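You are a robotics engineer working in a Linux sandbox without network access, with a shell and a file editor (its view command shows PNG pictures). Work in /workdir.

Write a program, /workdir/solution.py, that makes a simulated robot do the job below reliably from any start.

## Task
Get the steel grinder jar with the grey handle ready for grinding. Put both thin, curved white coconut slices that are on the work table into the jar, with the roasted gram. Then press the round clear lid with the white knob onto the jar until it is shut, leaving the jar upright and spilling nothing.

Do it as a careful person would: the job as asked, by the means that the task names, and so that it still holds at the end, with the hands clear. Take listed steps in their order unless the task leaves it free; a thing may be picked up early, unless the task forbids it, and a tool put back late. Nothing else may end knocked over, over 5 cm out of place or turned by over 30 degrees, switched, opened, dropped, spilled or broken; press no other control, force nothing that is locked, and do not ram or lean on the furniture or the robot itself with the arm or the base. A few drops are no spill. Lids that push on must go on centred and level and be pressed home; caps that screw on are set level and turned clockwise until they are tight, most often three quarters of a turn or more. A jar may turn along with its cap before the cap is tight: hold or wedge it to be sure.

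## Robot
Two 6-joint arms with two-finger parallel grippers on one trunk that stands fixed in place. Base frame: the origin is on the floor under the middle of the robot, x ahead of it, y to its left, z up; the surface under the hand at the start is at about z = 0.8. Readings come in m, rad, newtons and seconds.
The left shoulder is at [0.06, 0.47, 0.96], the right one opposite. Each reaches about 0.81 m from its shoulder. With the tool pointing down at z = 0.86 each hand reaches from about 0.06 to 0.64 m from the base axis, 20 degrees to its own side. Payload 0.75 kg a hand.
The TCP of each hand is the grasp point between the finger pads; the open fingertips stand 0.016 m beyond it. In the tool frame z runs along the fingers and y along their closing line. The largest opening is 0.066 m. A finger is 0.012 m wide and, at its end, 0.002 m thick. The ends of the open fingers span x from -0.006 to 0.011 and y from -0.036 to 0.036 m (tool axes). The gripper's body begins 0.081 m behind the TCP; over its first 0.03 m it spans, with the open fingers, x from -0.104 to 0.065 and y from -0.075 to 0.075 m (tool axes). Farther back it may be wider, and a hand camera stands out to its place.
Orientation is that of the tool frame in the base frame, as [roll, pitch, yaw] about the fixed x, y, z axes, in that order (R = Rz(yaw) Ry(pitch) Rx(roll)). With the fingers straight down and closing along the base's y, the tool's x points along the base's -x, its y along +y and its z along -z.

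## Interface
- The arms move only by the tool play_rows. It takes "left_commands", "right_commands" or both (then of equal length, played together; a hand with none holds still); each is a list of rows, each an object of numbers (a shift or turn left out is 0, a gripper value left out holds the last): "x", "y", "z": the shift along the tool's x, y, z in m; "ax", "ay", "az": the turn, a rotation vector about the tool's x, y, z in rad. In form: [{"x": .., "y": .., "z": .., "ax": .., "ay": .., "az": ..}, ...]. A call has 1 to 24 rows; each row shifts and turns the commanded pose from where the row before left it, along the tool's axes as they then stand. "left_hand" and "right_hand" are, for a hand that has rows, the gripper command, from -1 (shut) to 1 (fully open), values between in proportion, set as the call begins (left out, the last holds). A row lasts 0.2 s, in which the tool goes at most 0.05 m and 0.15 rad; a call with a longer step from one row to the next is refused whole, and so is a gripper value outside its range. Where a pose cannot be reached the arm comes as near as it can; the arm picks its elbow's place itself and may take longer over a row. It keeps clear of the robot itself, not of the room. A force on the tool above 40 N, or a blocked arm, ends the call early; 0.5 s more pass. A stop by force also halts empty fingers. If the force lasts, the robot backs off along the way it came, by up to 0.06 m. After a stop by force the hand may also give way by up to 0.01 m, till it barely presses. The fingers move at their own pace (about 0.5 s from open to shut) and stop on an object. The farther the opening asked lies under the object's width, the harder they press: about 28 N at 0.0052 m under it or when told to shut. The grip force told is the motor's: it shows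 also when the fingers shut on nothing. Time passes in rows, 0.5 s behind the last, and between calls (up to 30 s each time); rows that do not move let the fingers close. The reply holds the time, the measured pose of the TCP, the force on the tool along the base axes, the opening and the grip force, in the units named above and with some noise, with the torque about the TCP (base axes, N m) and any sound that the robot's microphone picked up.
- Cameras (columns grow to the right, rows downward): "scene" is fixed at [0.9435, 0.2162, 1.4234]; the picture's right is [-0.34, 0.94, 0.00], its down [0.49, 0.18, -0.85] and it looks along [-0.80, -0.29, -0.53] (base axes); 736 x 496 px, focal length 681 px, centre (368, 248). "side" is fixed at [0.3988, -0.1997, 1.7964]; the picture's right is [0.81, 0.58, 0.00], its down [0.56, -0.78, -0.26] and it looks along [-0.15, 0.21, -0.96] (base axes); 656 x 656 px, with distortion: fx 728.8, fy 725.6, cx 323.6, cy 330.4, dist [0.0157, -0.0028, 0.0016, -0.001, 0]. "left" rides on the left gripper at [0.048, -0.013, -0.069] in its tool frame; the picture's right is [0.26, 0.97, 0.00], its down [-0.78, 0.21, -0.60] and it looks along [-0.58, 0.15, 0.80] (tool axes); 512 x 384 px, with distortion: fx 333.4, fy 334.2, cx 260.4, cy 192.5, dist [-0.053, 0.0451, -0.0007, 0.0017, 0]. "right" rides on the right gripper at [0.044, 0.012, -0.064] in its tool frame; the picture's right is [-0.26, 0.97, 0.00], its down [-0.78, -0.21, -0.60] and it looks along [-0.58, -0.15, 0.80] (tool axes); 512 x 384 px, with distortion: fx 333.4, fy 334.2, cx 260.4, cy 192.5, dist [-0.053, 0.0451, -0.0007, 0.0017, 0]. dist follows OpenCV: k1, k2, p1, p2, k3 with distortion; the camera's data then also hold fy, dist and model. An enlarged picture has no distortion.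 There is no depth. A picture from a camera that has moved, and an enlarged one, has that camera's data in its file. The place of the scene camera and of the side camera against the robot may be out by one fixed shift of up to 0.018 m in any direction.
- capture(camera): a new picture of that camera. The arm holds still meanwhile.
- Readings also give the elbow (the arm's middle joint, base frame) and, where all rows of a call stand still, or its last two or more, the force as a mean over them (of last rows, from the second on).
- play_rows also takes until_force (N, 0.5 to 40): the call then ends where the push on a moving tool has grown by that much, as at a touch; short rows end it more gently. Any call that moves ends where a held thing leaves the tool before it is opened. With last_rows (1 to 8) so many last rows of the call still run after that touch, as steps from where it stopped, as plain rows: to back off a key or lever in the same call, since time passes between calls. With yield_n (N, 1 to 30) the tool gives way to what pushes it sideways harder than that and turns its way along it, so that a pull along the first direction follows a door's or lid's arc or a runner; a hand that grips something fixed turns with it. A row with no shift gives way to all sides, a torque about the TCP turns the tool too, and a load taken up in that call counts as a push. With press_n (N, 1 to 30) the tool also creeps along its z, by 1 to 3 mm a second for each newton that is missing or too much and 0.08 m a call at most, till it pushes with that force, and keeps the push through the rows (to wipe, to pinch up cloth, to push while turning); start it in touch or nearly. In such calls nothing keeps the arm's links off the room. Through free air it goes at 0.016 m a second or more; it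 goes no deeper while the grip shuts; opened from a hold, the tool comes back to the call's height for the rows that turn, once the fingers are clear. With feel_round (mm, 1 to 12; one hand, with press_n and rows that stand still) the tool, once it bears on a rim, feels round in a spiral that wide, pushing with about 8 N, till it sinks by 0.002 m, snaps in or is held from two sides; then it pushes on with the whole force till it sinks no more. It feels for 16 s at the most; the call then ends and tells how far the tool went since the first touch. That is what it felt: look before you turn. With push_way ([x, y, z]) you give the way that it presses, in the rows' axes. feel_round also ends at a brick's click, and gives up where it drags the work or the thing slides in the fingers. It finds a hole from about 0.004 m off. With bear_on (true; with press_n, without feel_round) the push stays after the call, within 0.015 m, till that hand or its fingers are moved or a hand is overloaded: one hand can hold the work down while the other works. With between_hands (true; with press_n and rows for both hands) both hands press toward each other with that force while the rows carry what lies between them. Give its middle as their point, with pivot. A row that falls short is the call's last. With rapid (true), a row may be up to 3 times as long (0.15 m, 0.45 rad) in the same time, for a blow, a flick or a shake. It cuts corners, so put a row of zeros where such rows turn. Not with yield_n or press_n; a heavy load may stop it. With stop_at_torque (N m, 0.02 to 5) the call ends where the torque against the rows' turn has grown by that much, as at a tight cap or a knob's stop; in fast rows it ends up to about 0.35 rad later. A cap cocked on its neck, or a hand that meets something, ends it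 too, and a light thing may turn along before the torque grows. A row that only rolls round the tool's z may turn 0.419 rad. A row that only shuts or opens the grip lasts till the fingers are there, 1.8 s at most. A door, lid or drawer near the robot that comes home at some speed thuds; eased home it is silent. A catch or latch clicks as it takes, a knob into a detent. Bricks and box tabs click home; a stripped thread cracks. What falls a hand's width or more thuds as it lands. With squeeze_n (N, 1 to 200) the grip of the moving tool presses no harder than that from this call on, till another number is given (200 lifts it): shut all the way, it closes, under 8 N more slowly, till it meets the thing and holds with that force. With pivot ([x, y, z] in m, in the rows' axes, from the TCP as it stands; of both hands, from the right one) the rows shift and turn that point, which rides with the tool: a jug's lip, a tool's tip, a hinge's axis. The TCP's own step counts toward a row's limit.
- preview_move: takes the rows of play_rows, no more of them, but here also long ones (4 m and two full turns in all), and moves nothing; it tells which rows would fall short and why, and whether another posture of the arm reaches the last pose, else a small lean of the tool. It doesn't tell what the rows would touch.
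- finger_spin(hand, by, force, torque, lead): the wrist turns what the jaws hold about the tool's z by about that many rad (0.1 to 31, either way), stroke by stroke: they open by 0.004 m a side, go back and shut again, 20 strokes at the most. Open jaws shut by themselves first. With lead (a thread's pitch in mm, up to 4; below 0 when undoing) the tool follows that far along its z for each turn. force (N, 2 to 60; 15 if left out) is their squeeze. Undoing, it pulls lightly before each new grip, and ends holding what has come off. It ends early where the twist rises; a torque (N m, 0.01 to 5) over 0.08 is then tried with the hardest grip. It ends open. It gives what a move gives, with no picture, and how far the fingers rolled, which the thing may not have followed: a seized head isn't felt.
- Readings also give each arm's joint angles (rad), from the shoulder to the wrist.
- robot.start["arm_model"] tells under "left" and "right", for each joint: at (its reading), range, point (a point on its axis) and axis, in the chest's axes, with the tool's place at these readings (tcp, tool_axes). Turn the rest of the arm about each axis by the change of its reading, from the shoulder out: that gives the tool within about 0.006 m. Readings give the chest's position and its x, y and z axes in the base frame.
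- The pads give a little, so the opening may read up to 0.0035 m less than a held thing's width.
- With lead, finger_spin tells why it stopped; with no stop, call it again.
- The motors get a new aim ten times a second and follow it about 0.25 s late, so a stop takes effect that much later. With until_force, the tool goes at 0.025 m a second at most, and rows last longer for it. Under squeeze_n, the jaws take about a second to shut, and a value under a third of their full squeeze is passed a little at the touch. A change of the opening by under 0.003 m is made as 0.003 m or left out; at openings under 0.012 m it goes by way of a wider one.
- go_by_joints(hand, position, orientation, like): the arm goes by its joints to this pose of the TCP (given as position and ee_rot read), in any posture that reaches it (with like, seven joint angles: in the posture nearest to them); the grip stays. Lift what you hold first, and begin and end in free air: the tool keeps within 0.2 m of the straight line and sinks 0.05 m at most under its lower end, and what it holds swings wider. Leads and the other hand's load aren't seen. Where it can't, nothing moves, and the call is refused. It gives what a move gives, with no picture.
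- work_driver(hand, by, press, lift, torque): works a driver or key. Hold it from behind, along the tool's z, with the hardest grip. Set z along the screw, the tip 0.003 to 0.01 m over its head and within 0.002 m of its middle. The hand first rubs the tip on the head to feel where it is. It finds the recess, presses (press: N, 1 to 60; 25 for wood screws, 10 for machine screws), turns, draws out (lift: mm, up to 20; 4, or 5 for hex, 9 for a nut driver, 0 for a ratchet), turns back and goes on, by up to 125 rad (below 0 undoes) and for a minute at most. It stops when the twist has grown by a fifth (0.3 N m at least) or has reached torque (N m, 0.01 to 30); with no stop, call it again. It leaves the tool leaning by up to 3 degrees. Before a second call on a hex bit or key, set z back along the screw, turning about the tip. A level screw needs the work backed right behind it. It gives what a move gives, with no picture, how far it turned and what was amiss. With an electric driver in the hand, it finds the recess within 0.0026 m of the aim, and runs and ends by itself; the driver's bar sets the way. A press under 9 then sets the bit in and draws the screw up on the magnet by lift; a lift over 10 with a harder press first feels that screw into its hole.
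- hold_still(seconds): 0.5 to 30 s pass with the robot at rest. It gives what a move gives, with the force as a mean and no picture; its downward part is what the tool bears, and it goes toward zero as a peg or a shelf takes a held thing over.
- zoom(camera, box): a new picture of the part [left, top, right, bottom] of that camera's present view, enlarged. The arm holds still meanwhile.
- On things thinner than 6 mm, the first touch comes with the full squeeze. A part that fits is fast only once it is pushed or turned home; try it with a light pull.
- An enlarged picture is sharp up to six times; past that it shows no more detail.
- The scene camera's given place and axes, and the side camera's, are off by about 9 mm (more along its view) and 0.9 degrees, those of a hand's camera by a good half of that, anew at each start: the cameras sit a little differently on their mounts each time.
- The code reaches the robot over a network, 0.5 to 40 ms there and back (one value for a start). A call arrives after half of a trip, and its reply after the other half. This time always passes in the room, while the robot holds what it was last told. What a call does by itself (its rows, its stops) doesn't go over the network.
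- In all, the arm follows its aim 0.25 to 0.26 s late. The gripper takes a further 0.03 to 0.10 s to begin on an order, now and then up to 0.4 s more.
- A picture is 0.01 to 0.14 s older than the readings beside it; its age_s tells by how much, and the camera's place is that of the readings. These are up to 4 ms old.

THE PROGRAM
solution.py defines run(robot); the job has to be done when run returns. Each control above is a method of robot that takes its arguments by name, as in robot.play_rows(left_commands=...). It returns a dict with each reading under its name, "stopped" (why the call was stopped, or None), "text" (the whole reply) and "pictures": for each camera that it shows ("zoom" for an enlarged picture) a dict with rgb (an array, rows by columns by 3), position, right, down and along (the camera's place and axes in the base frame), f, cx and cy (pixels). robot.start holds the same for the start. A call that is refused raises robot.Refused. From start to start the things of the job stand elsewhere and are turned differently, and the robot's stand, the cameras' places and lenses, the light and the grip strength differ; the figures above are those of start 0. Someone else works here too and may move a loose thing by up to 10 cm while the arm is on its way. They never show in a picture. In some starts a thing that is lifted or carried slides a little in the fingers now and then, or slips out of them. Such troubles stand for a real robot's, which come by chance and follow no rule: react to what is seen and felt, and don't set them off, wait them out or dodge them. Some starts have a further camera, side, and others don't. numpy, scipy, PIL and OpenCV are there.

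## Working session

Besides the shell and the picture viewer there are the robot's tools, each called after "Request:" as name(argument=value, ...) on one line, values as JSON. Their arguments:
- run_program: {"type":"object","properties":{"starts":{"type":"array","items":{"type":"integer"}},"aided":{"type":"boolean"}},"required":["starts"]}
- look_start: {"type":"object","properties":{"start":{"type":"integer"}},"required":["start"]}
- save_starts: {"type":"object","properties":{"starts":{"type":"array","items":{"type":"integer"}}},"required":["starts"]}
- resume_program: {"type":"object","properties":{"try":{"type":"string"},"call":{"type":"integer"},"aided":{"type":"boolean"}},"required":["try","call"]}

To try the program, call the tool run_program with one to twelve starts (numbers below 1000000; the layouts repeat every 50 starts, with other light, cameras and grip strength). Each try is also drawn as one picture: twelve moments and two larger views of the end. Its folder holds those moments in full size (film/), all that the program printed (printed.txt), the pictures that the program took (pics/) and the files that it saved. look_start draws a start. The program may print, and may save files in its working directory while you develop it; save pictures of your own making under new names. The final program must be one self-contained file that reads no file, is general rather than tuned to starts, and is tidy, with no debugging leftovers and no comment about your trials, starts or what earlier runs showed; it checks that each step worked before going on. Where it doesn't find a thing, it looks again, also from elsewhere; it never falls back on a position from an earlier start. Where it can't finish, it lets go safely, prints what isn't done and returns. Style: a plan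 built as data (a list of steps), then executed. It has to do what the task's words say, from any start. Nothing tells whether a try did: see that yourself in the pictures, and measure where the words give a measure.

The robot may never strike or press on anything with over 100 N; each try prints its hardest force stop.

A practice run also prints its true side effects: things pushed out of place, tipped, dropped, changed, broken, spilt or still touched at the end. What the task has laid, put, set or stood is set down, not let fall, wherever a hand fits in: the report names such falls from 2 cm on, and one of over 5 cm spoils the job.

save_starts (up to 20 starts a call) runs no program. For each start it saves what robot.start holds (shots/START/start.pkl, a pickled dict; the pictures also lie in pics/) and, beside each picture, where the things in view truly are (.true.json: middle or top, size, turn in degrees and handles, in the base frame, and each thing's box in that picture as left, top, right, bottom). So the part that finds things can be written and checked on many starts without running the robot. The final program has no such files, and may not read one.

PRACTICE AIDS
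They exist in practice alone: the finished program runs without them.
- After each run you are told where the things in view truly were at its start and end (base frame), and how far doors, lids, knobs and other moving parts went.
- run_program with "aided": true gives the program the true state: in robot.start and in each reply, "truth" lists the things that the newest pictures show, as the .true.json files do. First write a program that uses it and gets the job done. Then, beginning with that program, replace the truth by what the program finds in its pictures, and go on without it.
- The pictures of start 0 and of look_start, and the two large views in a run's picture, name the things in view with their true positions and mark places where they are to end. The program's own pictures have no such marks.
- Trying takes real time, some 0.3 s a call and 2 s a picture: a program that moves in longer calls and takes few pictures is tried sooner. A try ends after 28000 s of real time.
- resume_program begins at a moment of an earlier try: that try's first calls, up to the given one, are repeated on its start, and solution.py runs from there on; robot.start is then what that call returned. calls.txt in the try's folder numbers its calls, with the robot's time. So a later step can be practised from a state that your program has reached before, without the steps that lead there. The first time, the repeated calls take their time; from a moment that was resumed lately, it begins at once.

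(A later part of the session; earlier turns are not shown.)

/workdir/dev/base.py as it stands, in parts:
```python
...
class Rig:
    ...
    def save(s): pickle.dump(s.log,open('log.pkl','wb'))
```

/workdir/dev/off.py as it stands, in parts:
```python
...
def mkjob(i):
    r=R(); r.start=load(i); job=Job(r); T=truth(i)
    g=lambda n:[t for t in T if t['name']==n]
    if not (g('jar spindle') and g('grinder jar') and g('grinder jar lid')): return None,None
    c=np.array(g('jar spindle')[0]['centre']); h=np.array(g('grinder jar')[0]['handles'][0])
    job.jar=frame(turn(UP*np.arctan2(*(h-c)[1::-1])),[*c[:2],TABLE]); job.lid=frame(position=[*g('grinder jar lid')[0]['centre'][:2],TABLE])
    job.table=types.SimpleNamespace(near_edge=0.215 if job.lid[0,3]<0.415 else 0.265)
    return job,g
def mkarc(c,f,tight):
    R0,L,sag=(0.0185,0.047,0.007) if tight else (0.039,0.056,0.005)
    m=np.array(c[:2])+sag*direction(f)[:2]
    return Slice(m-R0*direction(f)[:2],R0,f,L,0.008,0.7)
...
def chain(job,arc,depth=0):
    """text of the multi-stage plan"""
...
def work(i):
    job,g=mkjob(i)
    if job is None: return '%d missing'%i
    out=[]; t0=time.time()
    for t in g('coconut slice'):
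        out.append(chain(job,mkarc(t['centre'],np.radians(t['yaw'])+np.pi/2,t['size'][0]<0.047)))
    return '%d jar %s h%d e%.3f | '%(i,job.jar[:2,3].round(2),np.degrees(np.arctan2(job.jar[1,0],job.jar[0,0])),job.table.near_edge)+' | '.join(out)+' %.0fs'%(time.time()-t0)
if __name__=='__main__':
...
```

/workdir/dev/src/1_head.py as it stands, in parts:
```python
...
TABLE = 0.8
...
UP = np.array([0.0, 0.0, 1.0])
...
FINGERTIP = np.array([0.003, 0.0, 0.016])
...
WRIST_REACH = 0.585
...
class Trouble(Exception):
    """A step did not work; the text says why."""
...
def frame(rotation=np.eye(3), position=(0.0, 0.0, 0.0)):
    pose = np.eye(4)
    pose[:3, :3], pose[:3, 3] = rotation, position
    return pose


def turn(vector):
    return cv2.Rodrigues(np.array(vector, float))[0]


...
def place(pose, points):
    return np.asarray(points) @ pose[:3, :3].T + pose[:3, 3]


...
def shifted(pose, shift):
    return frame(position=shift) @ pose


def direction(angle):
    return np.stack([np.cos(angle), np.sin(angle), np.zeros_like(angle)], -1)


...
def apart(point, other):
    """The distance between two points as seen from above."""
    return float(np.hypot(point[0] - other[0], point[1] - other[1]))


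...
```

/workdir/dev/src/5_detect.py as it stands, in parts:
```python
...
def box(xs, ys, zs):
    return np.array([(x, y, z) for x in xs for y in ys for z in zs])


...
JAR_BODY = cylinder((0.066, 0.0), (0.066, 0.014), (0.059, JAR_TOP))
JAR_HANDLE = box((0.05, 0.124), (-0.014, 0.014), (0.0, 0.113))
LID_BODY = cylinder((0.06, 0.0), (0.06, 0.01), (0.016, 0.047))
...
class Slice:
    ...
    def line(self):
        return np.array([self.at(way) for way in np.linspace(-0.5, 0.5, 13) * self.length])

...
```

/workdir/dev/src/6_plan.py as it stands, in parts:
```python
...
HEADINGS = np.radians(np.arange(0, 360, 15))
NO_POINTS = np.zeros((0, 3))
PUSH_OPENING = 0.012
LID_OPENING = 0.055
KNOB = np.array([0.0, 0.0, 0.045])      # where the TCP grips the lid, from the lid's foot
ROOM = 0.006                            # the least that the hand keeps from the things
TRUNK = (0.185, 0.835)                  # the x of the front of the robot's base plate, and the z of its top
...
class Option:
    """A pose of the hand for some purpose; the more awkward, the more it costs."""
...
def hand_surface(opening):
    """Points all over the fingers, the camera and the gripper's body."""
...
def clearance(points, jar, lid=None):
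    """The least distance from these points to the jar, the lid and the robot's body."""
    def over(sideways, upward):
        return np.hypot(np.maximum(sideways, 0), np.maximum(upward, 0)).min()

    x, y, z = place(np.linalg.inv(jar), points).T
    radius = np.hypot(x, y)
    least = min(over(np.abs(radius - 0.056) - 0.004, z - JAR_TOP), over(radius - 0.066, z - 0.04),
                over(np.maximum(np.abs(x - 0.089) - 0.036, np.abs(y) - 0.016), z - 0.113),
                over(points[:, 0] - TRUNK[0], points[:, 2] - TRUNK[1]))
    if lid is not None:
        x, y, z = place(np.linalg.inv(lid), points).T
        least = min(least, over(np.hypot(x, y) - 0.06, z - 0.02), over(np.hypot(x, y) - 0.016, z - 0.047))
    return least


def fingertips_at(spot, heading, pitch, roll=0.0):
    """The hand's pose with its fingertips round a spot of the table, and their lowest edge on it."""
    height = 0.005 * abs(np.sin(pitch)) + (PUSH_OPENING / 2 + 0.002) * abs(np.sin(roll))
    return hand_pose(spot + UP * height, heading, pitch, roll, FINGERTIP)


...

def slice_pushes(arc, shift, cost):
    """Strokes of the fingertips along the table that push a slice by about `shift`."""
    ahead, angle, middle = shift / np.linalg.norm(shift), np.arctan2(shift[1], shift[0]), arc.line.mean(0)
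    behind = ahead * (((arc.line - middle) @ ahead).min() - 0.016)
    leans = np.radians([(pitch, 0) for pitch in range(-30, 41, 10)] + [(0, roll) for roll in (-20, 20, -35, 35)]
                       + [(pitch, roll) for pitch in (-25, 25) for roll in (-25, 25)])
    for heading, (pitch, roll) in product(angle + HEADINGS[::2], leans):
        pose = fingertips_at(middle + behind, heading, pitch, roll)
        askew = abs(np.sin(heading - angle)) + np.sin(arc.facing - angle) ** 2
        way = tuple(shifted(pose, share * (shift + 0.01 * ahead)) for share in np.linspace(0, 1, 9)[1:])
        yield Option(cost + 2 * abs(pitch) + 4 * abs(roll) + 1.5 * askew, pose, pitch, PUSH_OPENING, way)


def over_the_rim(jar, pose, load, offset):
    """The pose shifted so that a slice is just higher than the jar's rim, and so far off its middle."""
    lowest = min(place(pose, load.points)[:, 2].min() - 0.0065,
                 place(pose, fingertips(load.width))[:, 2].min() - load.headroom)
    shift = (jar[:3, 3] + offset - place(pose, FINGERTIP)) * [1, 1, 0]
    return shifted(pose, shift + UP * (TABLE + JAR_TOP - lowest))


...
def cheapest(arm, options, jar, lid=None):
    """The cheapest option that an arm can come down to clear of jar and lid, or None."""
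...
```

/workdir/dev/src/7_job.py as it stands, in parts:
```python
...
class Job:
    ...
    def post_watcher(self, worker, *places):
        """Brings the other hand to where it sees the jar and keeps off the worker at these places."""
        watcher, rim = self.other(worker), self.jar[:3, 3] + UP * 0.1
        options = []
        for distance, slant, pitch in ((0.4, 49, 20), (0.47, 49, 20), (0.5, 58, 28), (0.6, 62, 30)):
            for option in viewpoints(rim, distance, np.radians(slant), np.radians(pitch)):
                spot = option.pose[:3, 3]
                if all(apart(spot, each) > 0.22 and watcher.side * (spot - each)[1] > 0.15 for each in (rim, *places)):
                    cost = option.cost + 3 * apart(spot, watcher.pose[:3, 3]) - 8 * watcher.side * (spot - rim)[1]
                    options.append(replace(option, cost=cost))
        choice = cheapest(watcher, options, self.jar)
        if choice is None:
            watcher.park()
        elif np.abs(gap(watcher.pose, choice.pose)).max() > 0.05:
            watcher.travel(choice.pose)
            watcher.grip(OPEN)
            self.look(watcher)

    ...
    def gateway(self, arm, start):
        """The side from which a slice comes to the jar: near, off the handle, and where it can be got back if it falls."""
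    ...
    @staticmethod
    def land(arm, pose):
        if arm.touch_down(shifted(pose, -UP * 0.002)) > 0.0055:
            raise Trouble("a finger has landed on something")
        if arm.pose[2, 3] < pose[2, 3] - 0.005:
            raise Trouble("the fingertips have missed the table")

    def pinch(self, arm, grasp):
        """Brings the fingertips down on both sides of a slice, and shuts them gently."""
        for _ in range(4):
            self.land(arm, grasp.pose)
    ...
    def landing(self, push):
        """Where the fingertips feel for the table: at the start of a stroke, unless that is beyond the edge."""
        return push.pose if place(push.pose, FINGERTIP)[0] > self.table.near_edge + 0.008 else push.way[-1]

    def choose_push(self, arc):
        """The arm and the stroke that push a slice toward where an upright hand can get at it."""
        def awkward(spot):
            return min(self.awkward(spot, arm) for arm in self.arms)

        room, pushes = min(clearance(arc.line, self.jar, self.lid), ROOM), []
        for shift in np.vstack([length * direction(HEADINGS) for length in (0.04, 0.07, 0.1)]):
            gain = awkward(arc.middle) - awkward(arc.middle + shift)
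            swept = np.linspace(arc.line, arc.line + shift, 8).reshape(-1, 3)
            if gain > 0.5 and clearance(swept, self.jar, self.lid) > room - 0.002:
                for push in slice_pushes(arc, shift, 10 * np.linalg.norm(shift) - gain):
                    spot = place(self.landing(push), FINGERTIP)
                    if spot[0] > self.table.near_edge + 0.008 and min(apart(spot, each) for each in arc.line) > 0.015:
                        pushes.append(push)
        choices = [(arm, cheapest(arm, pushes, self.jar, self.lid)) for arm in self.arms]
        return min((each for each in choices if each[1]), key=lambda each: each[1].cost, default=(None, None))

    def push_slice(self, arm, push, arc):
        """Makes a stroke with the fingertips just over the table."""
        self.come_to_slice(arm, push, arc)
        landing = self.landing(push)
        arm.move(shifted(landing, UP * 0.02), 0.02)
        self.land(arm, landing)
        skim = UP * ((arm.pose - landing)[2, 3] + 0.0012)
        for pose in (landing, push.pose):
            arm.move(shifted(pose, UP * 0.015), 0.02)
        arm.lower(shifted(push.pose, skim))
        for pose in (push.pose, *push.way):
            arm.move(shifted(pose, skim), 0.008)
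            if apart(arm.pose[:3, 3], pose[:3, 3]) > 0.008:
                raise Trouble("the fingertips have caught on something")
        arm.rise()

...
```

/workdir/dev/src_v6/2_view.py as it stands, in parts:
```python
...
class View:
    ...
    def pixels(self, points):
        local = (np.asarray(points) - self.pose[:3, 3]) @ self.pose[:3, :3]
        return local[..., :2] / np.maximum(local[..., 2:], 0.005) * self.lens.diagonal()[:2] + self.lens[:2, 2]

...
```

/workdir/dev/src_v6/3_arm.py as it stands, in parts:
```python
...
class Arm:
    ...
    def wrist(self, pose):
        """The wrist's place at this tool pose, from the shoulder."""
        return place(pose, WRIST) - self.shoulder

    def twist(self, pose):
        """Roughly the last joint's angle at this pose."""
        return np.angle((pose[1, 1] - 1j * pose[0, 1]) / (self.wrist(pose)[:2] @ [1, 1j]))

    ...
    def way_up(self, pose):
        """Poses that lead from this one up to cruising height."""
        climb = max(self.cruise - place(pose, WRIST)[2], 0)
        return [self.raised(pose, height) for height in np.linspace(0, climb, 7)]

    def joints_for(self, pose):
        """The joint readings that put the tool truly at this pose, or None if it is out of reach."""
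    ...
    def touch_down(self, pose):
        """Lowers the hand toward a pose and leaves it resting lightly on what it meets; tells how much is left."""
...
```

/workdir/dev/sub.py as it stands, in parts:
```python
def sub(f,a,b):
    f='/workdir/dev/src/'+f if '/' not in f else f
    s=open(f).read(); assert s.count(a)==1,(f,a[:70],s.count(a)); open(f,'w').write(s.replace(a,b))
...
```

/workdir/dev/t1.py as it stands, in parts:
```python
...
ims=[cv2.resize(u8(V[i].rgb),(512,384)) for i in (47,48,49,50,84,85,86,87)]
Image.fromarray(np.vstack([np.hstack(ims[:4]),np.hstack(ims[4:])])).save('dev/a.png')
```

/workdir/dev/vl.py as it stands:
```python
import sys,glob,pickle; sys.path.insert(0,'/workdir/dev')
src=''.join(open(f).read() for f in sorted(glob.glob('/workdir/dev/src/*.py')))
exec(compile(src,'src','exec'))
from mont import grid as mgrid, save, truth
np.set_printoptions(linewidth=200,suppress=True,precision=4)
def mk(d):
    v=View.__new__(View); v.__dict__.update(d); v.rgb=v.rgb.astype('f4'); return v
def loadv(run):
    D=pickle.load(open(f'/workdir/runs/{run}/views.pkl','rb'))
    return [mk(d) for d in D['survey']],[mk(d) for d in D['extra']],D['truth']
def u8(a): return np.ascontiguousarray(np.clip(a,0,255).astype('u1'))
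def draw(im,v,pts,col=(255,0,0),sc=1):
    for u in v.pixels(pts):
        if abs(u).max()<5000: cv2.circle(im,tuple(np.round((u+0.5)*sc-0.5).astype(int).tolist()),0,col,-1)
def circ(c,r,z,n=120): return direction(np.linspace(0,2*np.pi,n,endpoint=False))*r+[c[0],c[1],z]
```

```bash
cd /workdir; cp -r dev/src dev/src_v61; cat dev/sub.py; python3 - <<'E'
import sys; sys.path.insert(0,'dev')
from sub import sub
f='dev/src/6_plan.py'
s=open(f).read()
a=s.index('def slice_pushes'); b=s.index('def over_the_rim')
new='''def slice_pushes(arc, shift, aside, cost):
    """Strokes of the fingertips along the table, so far off a slice's middle, that push it by about `shift`."""
    angle = np.arctan2(shift[1], shift[0])
    ahead, across = direction(angle), direction(angle + np.pi / 2)
    lane = arc.line.mean(0) + aside * across
    along, off = (arc.line - lane) @ ahead, np.abs((arc.line - lane) @ across)
    if off.min() > 0.004:
        return
    start = lane + ahead * (along[off < 0.013].min() - 0.016)
    for heading, (pitch, roll) in product(angle + HEADINGS[::2], PUSH_LEANS):
        pose = fingertips_at(start, heading, pitch, roll)
        askew = abs(np.sin(heading - angle)) + np.sin(arc.facing - angle) ** 2
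        way = tuple(shifted(pose, share * (shift + 0.01 * ahead)) for share in np.linspace(0, 1, 9)[1:])
        yield Option(cost + 2 * abs(pitch) + 4 * abs(roll) + 1.5 * askew, pose, pitch, PUSH_OPENING, way)


'''
s=s[:a]+new+s[b:]
s=s.replace('''PUSH_OPENING = 0.012
''','''PUSH_OPENING = 0.012
PUSH_LEANS = np.radians([(pitch, 0) for pitch in range(-40, 41, 10)] + [(0, roll) for roll in (-20, 20, -38, 38)]
                        + list(product((-25, 25), (-25, 25))))     # pitch and roll
''')
open(f,'w').write(s)
f='dev/src/7_job.py'
s=open(f).read()
a=s.index('    def choose_push'); b=s.index('    def push_slice')
new='''    def choose_push(self, arc):
        """The arm and the stroke that push a slice toward where an upright hand can get at it."""
        def awkward(spot):
            return min(self.awkward(spot, arm) for arm in self.arms)

        def can_land(push):
            spot = place(self.landing(push), FINGERTIP)
            return spot[0] > self.table.near_edge + 0.008 and min(apart(spot, each) for each in arc.line) > 0.015

        room, shifts = min(clearance(arc.line, self.jar, self.lid), ROOM), []
        for shift in np.vstack([length * direction(HEADINGS) for length in (0.04, 0.07, 0.1)]):
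            gain = awkward(arc.middle) - awkward(arc.middle + shift)
            swept = np.linspace(arc.line, arc.line + shift, 8).reshape(-1, 3)
            if gain > 0.5 and clearance(swept, self.jar, self.lid) > room - 0.002:
                shifts.append((shift, 10 * np.linalg.norm(shift) - gain))
        for asides in ((0.0,), (-0.008, 0.008), (-0.015, 0.015)):
            pushes = [push for (shift, cost), aside in product(shifts, asides)
                      for push in slice_pushes(arc, shift, aside, cost) if can_land(push)]
            choices = [(arm, push) for arm in self.arms if (push := cheapest(arm, pushes, self.jar, self.lid))]
            if choices:
                return min(choices, key=lambda choice: choice[1].cost)
        return None, None

'''
s=s[:a]+new+s[b:]
open(f,'w').write(s)
E
cat > dev/off4.py <<'E'
exec(open('dev/off.py').read().split("def work")[0])
def case(k):
    if k==0:
        job,g=mkjob(23); f=np.radians(0)
    rnd=np.random.default_rng(k+1000)
    while True:
        i=int(rnd.integers(30)); job,g=mkjob(i)
        if job is None: continue
        t=g('coconut slice')[0]; out=job.gateway(job.arms[1],np.array(t['centre']))
        tight=rnd.random()<0.66
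        a=np.arctan2(out[1],out[0])+rnd.normal()*0.7
        r=rnd.uniform(0.068,0.095) if k%2 else rnd.uniform(0.09,0.2)
        arc=mkarc(job.jar[:3,3]+r*direction(a),rnd.uniform(0,6.28),tight)
        cl=clearance(arc.outline,job.jar,job.lid)
        if cl>0.0 and arc.line.mean(0)[0]>job.table.near_edge+.003 and (k%2 or cl<0.015 or arc.line.mean(0)[0]<job.table.near_edge+.025): return job,arc,i,r
def work(k):
    job,arc,i,r=case(k); t0=time.time()
    c=chain(job,arc)
    return k,i,r,arc.tight,round(arc.line.mean(0)[0]-job.table.near_edge,3),round(time.time()-t0),c
if __name__=='__main__':
    cv2.setNumThreads(1)
    with Pool(2) as p: R=p.map(work,range(int(sys.argv[1])),1)
    for k,i,r,t,e,dt,c in sorted(R,key=lambda x:x[2]):
        if 'NONE' in c or 'LOOP' in c or len(sys.argv)>2: print(k,i,'r%.0f'%(r*1e3),'T' if t else 'G',e,dt,'s',c[:130])
    import collections
    print(collections.Counter((c.count('PUSH'),'NONE' in c or 'LOOP' in c) for *_,c in R), max(x[5] for x in R))
E
time OMP_NUM_THREADS=1 python3 dev/off4.py 80
```

```text
def sub(f,a,b):
    f='/workdir/dev/src/'+f if '/' not in f else f
    s=open(f).read(); assert s.count(a)==1,(f,a[:70],s.count(a)); open(f,'w').write(s.replace(a,b))
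def between(f,a,b,new):
    f='/workdir/dev/src/'+f if '/' not in f else f
    s=open(f).read(); i=s.index(a); j=s.index(b,i); open(f,'w').write(s[:i]+new+s[j:])
59 19 r76 T 0.086 4 s NONE [0.296 0.053 0.8  ]
41 27 r87 T 0.291 6 s NONE [ 0.51  -0.084  0.8  ]
60 10 r92 T 0.178 8 s NONE [0.389 0.017 0.8  ]
8 21 r95 G 0.278 3 s NONE [0.496 0.055 0.8  ]
74 22 r117 T 0.236 6 s PUSH l p20 r0 [-26.  15.] > NONE [0.428 0.109 0.8  ]
28 24 r139 T 0.106 6 s NONE [0.319 0.086 0.8  ]
72 8 r139 T 0.201 9 s NONE [0.471 0.015 0.8  ]
54 8 r171 G 0.207 2 s NONE [0.469 0.085 0.8  ]
Counter({(1, False): 50, (2, False): 17, (0, True): 7, (0, False): 5, (1, True): 1}) 9
real	2m32.068s
user	4m59.978s
sys	0m0.526s
```

```bash
cd /workdir; grep "survey" runs/050_start23/log.txt | head -3 | cut -c1-200; grep "truth coconut slice0.043" runs/050_start23/log.txt | tail -6; cat > dev/t2.py <<'E'
exec(open('dev/off4.py').read().split("def work")[0])
from PIL import Image
ims=[]
def drawcase(job,arc,txt):
    im=np.full((400,400,3),255,'u1'); P=lambda p:(int(200-(p[1]-job.jar[1,3])*1000),int(200-(p[0]-job.jar[0,3])*1000))
    for pts in (place(job.jar,JAR_BODY),place(job.jar,JAR_HANDLE),place(job.lid,LID_BODY)):
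        cv2.polylines(im,[cv2.convexHull(np.array([P(p) for p in pts]))],True,(0,0,0))
    cv2.polylines(im,[np.array([P(p) for p in arc.line])],False,(255,0,0),8)
    cv2.line(im,P([job.table.near_edge,-1]),P([job.table.near_edge,1]),(0,0,255))
    cv2.putText(im,txt,(5,15),0,.5,(0,0,0)); return im
for k in (59,41,60,8,74,28,72,54):
    job,arc,i,r=case(k); ims.append(drawcase(job,arc,'%d jar %s'%(k,job.jar[:2,3].round(2))))
Image.fromarray(np.vstack([np.hstack(ims[:4]),np.hstack(ims[4:])])).save('dev/a.png')
job,g=mkjob(23)
for f in range(0,360,45):
    arc=mkarc([0.231,-0.036],np.radians(f),True); print(f,arc.middle,chain(job,arc))
job,g=mkjob(12)
arc=mkarc([0.401,0.005],np.radians(173+90),True); print(chain(job,arc))
arc=mkarc([0.401,0.005],np.radians(215),True); print(arc.middle,chain(job,arc))
E
OMP_NUM_THREADS=1 python3 dev/t2.py
```

```text
 102.0 #38 survey 7.0s jar [273.6  90.3] -102 lid [387.9 247.3 800. ] [([395.4, 2.7], [18.6, 47.9, 8.6], 0.57), ([417.3, 66.8], [35.4, 56.2, 8.6], 0.44)]
 275.0 #117 survey 6.3s jar [273.7  90. ] -102 lid [387.9 247.3 800. ] [([222.1, -42.1], [16.2, 37.3, 8.2], 0.5), ([416.9, 66.5], [34.8, 55.9, 8.8], 0.45)]
 383.8 #157 survey 6.3s jar [273.8  90.1] -102 lid [387.9 247.3 800. ] [([221.9, -41.5], [16.0, 38.4, 8.1], 0.47), ([417.1, 66.6], [35.6, 56.1, 8.7], 0.44)]
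 149.8 #65       truth coconut slice0.043 [0.402 0.009 0.818] 7 177.0
 151.4 #66       truth coconut slice0.043 [0.403 0.009 0.819] 7 177.0
 153.0 #68       truth coconut slice0.043 [0.402 0.011 0.846] 7 177.0
 156.7 #69       truth coconut slice0.043 [ 0.381 -0.017  0.848] 6 -146.0
 158.7 #70       truth coconut slice0.043 [ 0.377 -0.013  0.912] 7 -146.0
 160.7 #73       truth coconut slice0.043 [ 0.231 -0.036  0.801] 172 -109.0Traceback (most recent call last):
  File "/workdir/dev/t2.py", line 1, in <module>
    exec(open('dev/off4.py').read().split("def work")[0])
    ~~~~^^^^^^^^^^^^^^^^^^^^^^^^^^^^^^^^^^^^^^^^^^^^^^^^^
  File "<string>", line 1
    exec(open('dev/off.py').read().split("
                                         ^
SyntaxError: unterminated string literal (detected at line 1)
```

View /workdir/dev/a.png

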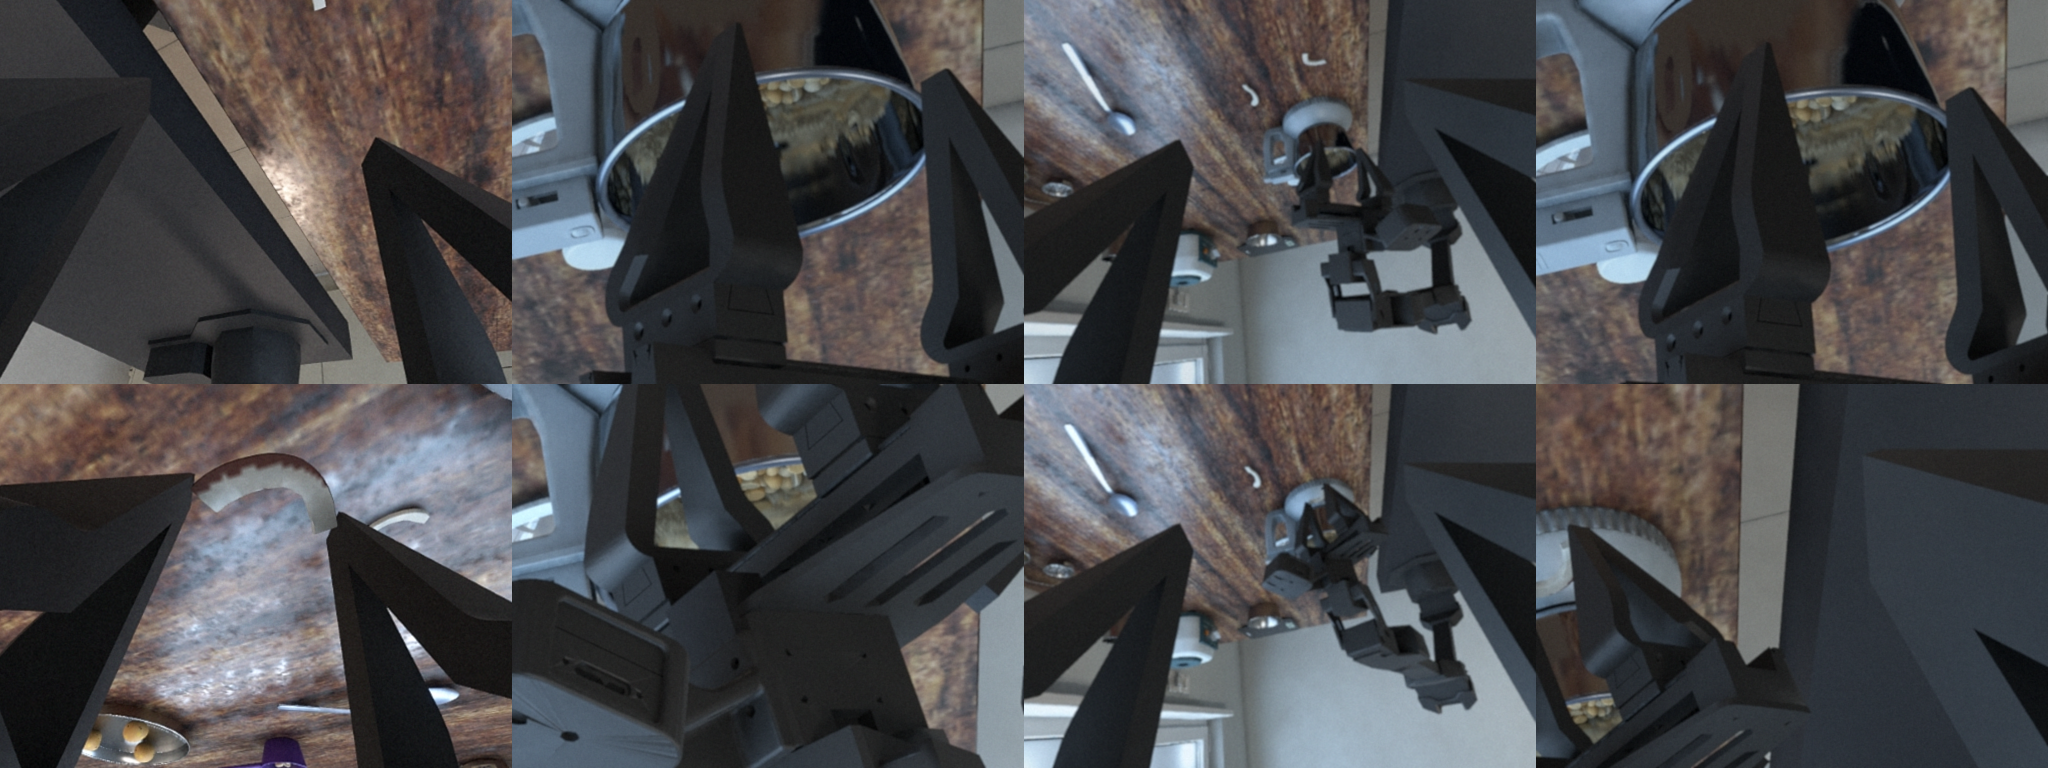

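```bash
cd /workdir; sed -i '1s/split("def work")/split("\\ndef work")/' dev/t2.py; OMP_NUM_THREADS=1 python3 dev/t2.py
```

```text
0 [ 0.238 -0.036  0.8  ] PUSH r p0 r38 [ 87. -23.] > Tr p10>p20 r0 h13 in23 az-45 d70 low c6
45 [ 0.2359 -0.0311  0.8   ] PUSH r p40 r0 [ 87. -23.] > PUSH r p20 r0 [29. -8.] > Tr p0>p20 r0 h17 in20 az-45 d56 low c7
90 [ 0.231 -0.029  0.8  ] NONE [ 0.231 -0.029  0.8  ]
135 [ 0.2261 -0.0311  0.8   ] PUSH r p0 r38 [ 87. -23.] > Tr p10>p20 r0 h15 in20 az-45 d77 low c6
180 [ 0.224 -0.036  0.8  ] PUSH r p0 r38 [ 87. -23.] > Tr p10>p20 r0 h15 in20 az-45 d81 low c6
225 [ 0.2261 -0.0409  0.8   ] NONE [ 0.226 -0.041  0.8  ]
270 [ 0.231 -0.043  0.8  ] NONE [ 0.231 -0.043  0.8  ]
315 [ 0.2359 -0.0409  0.8   ] PUSH r p0 r38 [ 87. -23.] > Tr p10>p20 r0 h13 in23 az-45 d75 low c6
PUSH r p30 r0 [-78.  45.] > PUSH l p0 r20 [  0. -90.] > Tl p0>p0 r0 h12 in32 az-150 d44 low c4
[0.3953 0.001  0.8   ] PUSH r p30 r0 [-78.  45.] > Tl p10>p0 r0 h13 in32 az-150 d51 HIGH c4
```

View /workdir/dev/a.png

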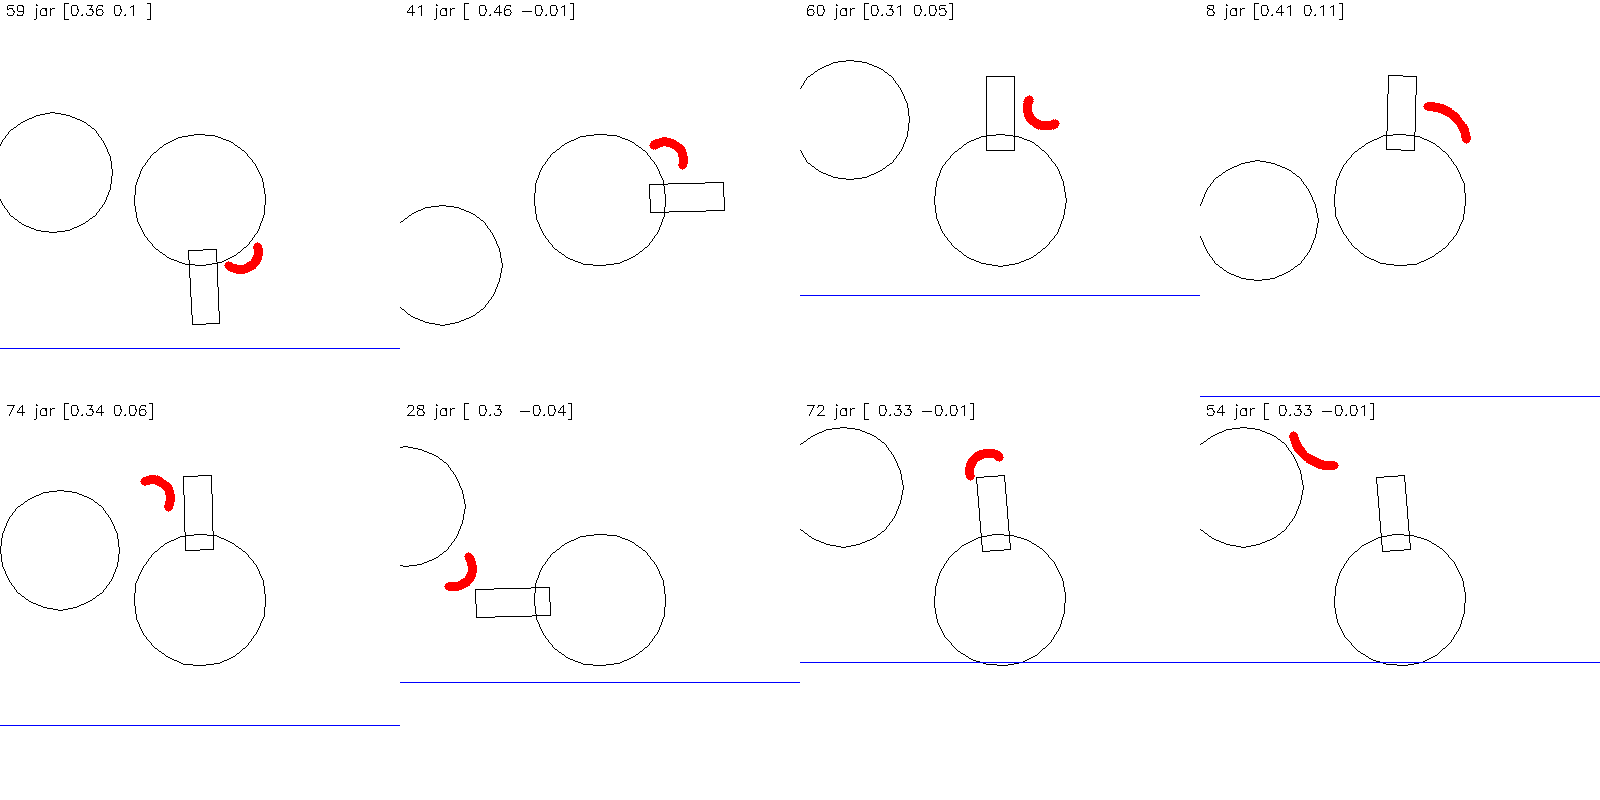

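```bash
cd /workdir; cat > dev/t3.py <<'E'
exec(open('dev/off4.py').read().split("\ndef work")[0])
import collections
job,g=mkjob(23)
arc=mkarc([0.231,-0.036],np.radians(225),True)
_ch=cheapest
def cheapest(arm,options,jar,lid=None):
    options=list(options); C=collections.Counter(); best=[]
    for o in options:
        poses = o.pose, *o.way[:1], *o.way[-1:]
        if max(np.linalg.norm(arm.wrist(p)+UP*.02) for p in poses)>=WRIST_REACH-.003: C['reach']+=1; continue
        if not all(abs(arm.twist(p))<2.9 for p in poses): C['twist']+=1; continue
        body=hand_surface(o.opening)
        cl=min(clearance(place(p,body),jar,lid) for p in (o.pose,*o.way))
        if cl<=ROOM: C['clear']+=1; best.append((cl,o)); continue
        way=arm.way_up(o.pose)
        if clearance(np.vstack([place(p,body) for p in way]),jar,lid)<=ROOM: C['up']+=1; continue
        if any(arm.joints_for(p) is None for p in (way[0],way[-1],*o.way)): C['ik']+=1; continue
        C['ok']+=1
    print(arm.name,len(options),dict(C),[(round(c*1e3,1),((o.way[-1]-o.pose)[:2,3]*1e3).round().tolist(),(o.pose[:3,2]).round(2).tolist()) for c,o in sorted(best,key=lambda b:-b[0])[:3]])
    return _ch(arm,options,jar,lid)
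print(job.choose_push(arc)[0])
E
OMP_NUM_THREADS=1 python3 dev/t3.py
```

```text
left 1224 {'reach': 714, 'clear': 462, 'twist': 48} [(np.float64(0.0), [0.0, -50.0], [-0.0, -0.0, -1.0]), (np.float64(0.0), [0.0, -50.0], [-0.0, -0.17, -0.98]), (np.float64(0.0), [0.0, -50.0], [-0.0, -0.34, -0.94])]
right 1224 {'clear': 927, 'reach': 205, 'twist': 92} [(np.float64(0.0), [0.0, -50.0], [0.0, 0.64, -0.77]), (np.float64(0.0), [0.0, -50.0], [0.0, 0.5, -0.87]), (np.float64(0.0), [0.0, -50.0], [0.0, 0.34, -0.94])]
left 2040 {'reach': 1238, 'clear': 729, 'twist': 73} [(np.float64(0.0), [0.0, -50.0], [-0.0, -0.0, -1.0]), (np.float64(0.0), [0.0, -50.0], [-0.0, -0.17, -0.98]), (np.float64(0.0), [0.0, -50.0], [-0.0, -0.34, -0.94])]
right 2040 {'clear': 1570, 'reach': 315, 'twist': 155} [(np.float64(0.0), [0.0, -50.0], [0.0, 0.64, -0.77]), (np.float64(0.0), [0.0, -50.0], [0.0, 0.5, -0.87]), (np.float64(0.0), [0.0, -50.0], [0.0, 0.34, -0.94])]
left 1428 {'reach': 945, 'clear': 435, 'twist': 48} [(np.float64(0.0), [0.0, -50.0], [-0.0, -0.17, -0.98]), (np.float64(0.0), [0.0, -50.0], [-0.0, -0.34, -0.94]), (np.float64(0.0), [0.0, -50.0], [-0.0, -0.5, -0.87])]
right 1428 {'clear': 1132, 'reach': 185, 'twist': 111} [(np.float64(0.0), [0.0, -50.0], [0.0, 0.64, -0.77]), (np.float64(0.0), [0.0, -50.0], [0.0, 0.5, -0.87]), (np.float64(0.0), [0.0, -50.0], [0.0, 0.34, -0.94])]
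None
```

```bash
cd /workdir; cat > dev/t4.py <<'E'
exec(open('dev/vl.py').read())
from PIL import Image
_,V,tr=loadv('050_start23')
jar=frame(turn(UP*np.radians(-102)),[.2736,.0903,TABLE])
out=[]
for i,v in enumerate(V[:60]):
    if v.lens[0,0]>400: continue
    d=v.pose[:3,3]-place(jar,[.09,0,.05]); side=abs(d@jar[:3,1])/np.linalg.norm(d)
    p=v.pixels(place(jar,box((0.0,.13),(0,),(0,.12))))
    if p.min()>0 and p[:,0].max()<512 and p[:,1].max()<384 and v.clear[p[:,1].astype(int),p[:,0].astype(int)].all(): out.append((side,i))
print(sorted(out)[::-1][:8])
ims=[]
for side,i in sorted(out)[::-1][:4]:
    v=V[i]; xs,zs=np.meshgrid(np.arange(0,.15,.0003),np.arange(.13,-.02,-.0003))
    P=place(jar,np.stack([xs,0*xs,zs],-1)); im=u8(cv2.remap(v.rgb,v.pixels(P).astype('f4'),None,cv2.INTER_CUBIC))
    for x in np.arange(0,.15,.02): cv2.line(im,(int(x/.0003),0),(int(x/.0003),500),(0,255,0) if x else (255,0,0),1)
    for z in np.arange(0,.13,.02): cv2.line(im,(0,int((.13-z)/.0003)),(500,int((.13-z)/.0003)),(0,255,0) if z else (255,0,0),1)
    ims.append(im)
Image.fromarray(np.hstack(ims)).save('dev/a.png')
E
OMP_NUM_THREADS=1 python3 dev/t4.py
```

```text
[(np.float64(0.13209596672570734), 3), (np.float64(0.12950281560657742), 12), (np.float64(0.06533682818321832), 16)]
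```

View /workdir/dev/a.png

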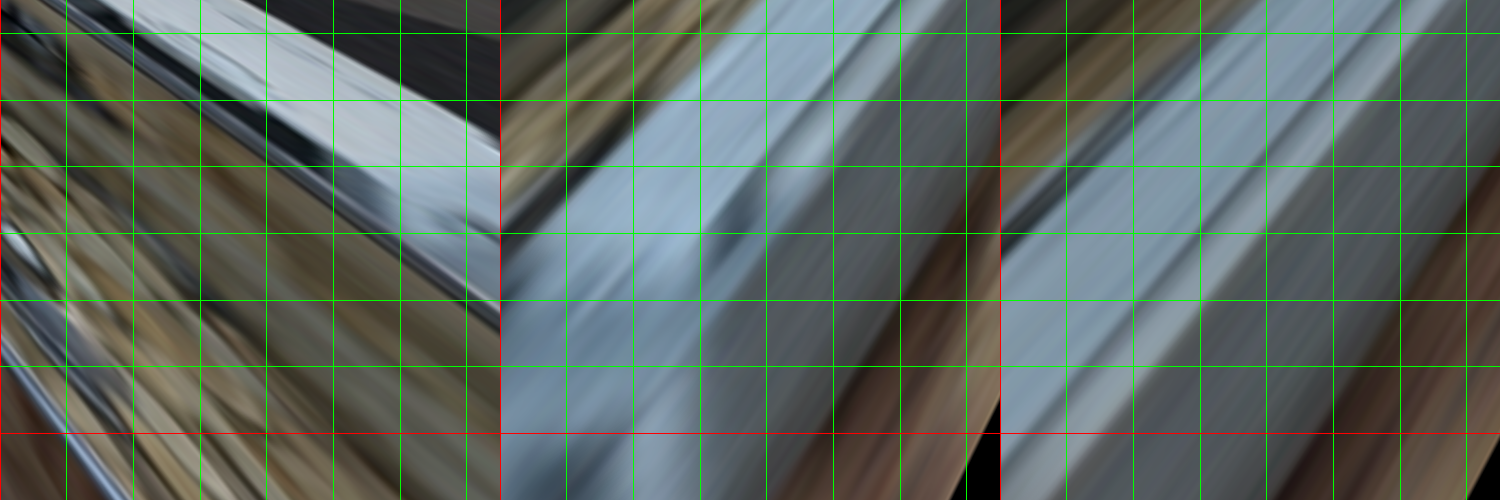

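```bash
cd /workdir; sed -i "s/050_start23/050_start26/; s/np.radians(-102)),\[.2736,.0903/np.radians(0)),[.3057,.0945/; s/V\[:60\]/V[:200]/; s/    if v.lens\[0,0\]>400: continue/    pass/; s/box((0.0,.13),(0,),(0,.12))/box((0.06,.12),(0,),(0.0,.06))/; s/\[::-1\]\[:4\]/[::-1][:40:10]/" dev/t4.py; OMP_NUM_THREADS=1 python3 dev/t4.py
```

```text
[(np.float64(0.8324824993239593), 80), (np.float64(0.832075031440026), 46), (np.float64(0.8320119043559157), 86), (np.float64(0.8320090883865268), 66), (np.float64(0.8319952375368104), 63), (np.float64(0.8310446674766664), 49), (np.float64(0.830374316443738), 113), (np.float64(0.8301287237180306), 163)]
```

View /workdir/dev/a.png

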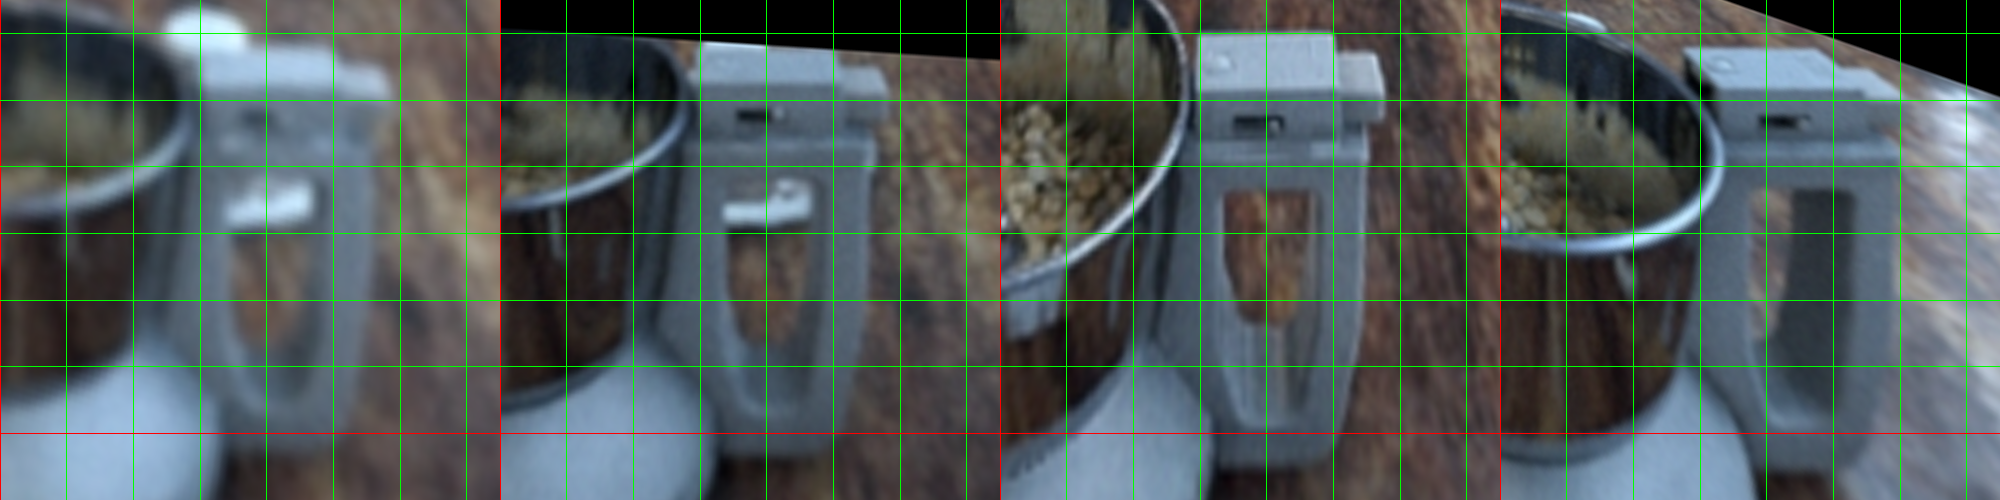

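```bash
cd /workdir; python3 - <<'E'
import sys; sys.path.insert(0,'dev')
from sub import sub,between
sub('5_detect.py','JAR_HANDLE = box((0.05, 0.124), (-0.014, 0.014), (0.0, 0.113))',
 'JAR_HANDLE = np.vstack([box((0.05, reach), (-0.014, 0.014), [z]) for reach, z in ((0.106, 0.0), (0.122, 0.113))])')
sub('6_plan.py','''                over(np.maximum(np.abs(x - 0.089) - 0.036, np.abs(y) - 0.016), z - 0.113),
''','''                over(np.max([0.053 - x, x - 0.104 - 0.14 * z, np.abs(y) - 0.016], 0), z - 0.113),
''')
sub('7_job.py','''    def land(arm, pose):
        if arm.touch_down(shifted(pose, -UP * 0.002)) > 0.0055:
            raise Trouble("a finger has landed on something")
        if arm.pose[2, 3] < pose[2, 3] - 0.005:
            raise Trouble("the fingertips have missed the table")
''','''    def land(arm, pose):
        """Rests the fingertips on the table; tells how far over the pose they have met it."""
        met = min(arm.touch_down(shifted(pose, -UP * 0.002)) - 0.002, (arm.pose - pose)[2, 3])
        if met > 0.0035:
            raise Trouble("a finger has landed on something")
        if met < -0.005:
            raise Trouble("the fingertips have missed the table")
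        return met
''')
sub('7_job.py','''        self.land(arm, landing)
        skim = UP * ((arm.pose - landing)[2, 3] + 0.0012)
''','''        skim = UP * (self.land(arm, landing) + 0.0008)
''')
sub('7_job.py','''                if all(apart(spot, each) > 0.22 and watcher.side * (spot - each)[1] > 0.15 for each in (rim, *places)):
                    cost = option.cost + 3 * apart(spot, watcher.pose[:3, 3]) - 8 * watcher.side * (spot - rim)[1]
                    options.append(replace(option, cost=cost))
''','''                if all(apart(spot, each) > 0.22 and watcher.side * (spot - each)[1] > 0.15 for each in (rim, *places)):
                    sight = np.linspace(spot, rim, 12)[:-2]
                    free = min([0.11] + [apart(point, each) for point in sight for each in places])
                    cost = 3 * apart(spot, watcher.pose[:3, 3]) - 8 * watcher.side * (spot - rim)[1] - 60 * free
                    options.append(replace(option, cost=option.cost + cost))
''')
E
OMP_NUM_THREADS=1 python3 dev/t2.py; time OMP_NUM_THREADS=1 python3 dev/off4.py 80
```

```text
0 [ 0.238 -0.036  0.8  ] PUSH r p40 r0 [ 87. -23.] > Tr p10>p20 r0 h13 in23 az-45 d70 low c6
45 [ 0.2359 -0.0311  0.8   ] PUSH r p40 r0 [90.  0.] > PUSH r p-40 r0 [ 26. -15.] > PUSH r p-20 r0 [29. -8.] > Tr p0>p20 r0 h17 in20 az-45 d43 low c7
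90 [ 0.231 -0.029  0.8  ] PUSH r p0 r38 [58. 16.] > PUSH r p40 r0 [  0. -90.] > Tr p0>p20 r0 h15 in23 az-45 d127 low c6
135 [ 0.2261 -0.0311  0.8   ] PUSH r p0 r-38 [ 87. -23.] > Tr p10>p20 r0 h15 in20 az-45 d77 low c6
180 [ 0.224 -0.036  0.8  ] PUSH r p0 r-38 [ 87. -23.] > Tr p10>p20 r0 h15 in20 az-45 d81 low c6
225 [ 0.2261 -0.0409  0.8   ] PUSH r p40 r0 [90.  0.] > PUSH r p-30 r0 [60.  0.] > Tr p0>p20 r0 h15 in23 az-45 d29 low c6
270 [ 0.231 -0.043  0.8  ] PUSH r p0 r38 [58. 16.] > PUSH r p40 r0 [ 23. -87.] > Tr p0>p20 r0 h17 in20 az-45 d121 low c7
315 [ 0.2359 -0.0409  0.8   ] PUSH r p0 r38 [ 87. -23.] > Tr p10>p20 r0 h13 in23 az-45 d75 low c6
PUSH r p30 r0 [-78.  45.] > PUSH l p0 r20 [  0. -90.] > Tl p0>p0 r0 h12 in32 az-150 d44 low c4
[0.3953 0.001  0.8   ] PUSH r p30 r0 [-78.  45.] > Tl p10>p0 r0 h13 in32 az-150 d51 HIGH c4
59 19 r76 T 0.086 5 s NONE [0.296 0.053 0.8  ]
41 27 r87 T 0.291 7 s NONE [ 0.51  -0.084  0.8  ]
60 10 r92 T 0.178 11 s PUSH r p25 r-25 [87. 23.] > PUSH r p40 r0 [ 0. 30.] > PUSH l p-40 r0 [-8. 29.] > PUSH l p40 r0 [45. 78.] > LOOP
8 21 r95 G 0.278 4 s NONE [0.496 0.055 0.8  ]
38 4 r105 T 0.154 10 s NONE [ 0.37  -0.022  0.8  ]
74 22 r117 T 0.236 5 s PUSH l p30 r0 [-26.  15.] > NONE [0.428 0.109 0.8  ]
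54 8 r171 G 0.207 2 s NONE [0.469 0.085 0.8  ]
Counter({(1, False): 53, (2, False): 15, (0, False): 5, (0, True): 5, (4, True): 1, (1, True): 1}) 11
real	2m40.708s
user	5m17.582s
sys	0m0.614s
```

```bash
cd /workdir; python3 - <<'E'
import re,glob,numpy as np
seen=set()
for f in sorted(glob.glob('runs/0[345]*/log.txt')):
    last={}; hand={}
    for l in open(f):
        m=re.match(r'\s*(\S+) #(\d+)\s+([lr]) \[(.*?)\]',l)
        if m: hand[m.group(3)]=np.array([float(x) for x in m.group(4).split()])/1e3
        m=re.match(r'\s*(\S+) #(\d+)\s+truth (.*?) \[(.*)\]',l)
        if m:
            k=m.group(3); c=np.array([float(x) for x in m.group(4).split()]); seen.add(f.split('start')[1].split('/')[0])
            if k in last and np.linalg.norm(c[:2]-last[k][:2])>0.012 and abs(c[2]-last[k][2])<.004 and c[2]<.84:
                d=min(min(np.linalg.norm(h-last[k]),np.linalg.norm(h-c)) for h in hand.values())
                if d>0.045: print(f[5:-8],m.group(2),k,last[k],c,round(d,3))
            last[k]=c
print(sorted(map(int,seen)))
E
```

```text
039_start14 271 coconut slice0.043 [ 0.374 -0.277  0.801] [ 0.36  -0.265  0.801] 0.161
045_start24 269 coconut slice0.052 [ 0.424 -0.224  0.803] [ 0.415 -0.232  0.803] 0.064
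[0, 1, 2, 3, 4, 5, 6, 7, 8, 9, 10, 11, 12, 13, 14, 15, 16, 17, 18, 19, 20, 21, 22, 23, 24, 25, 26, 27, 28, 29]
```

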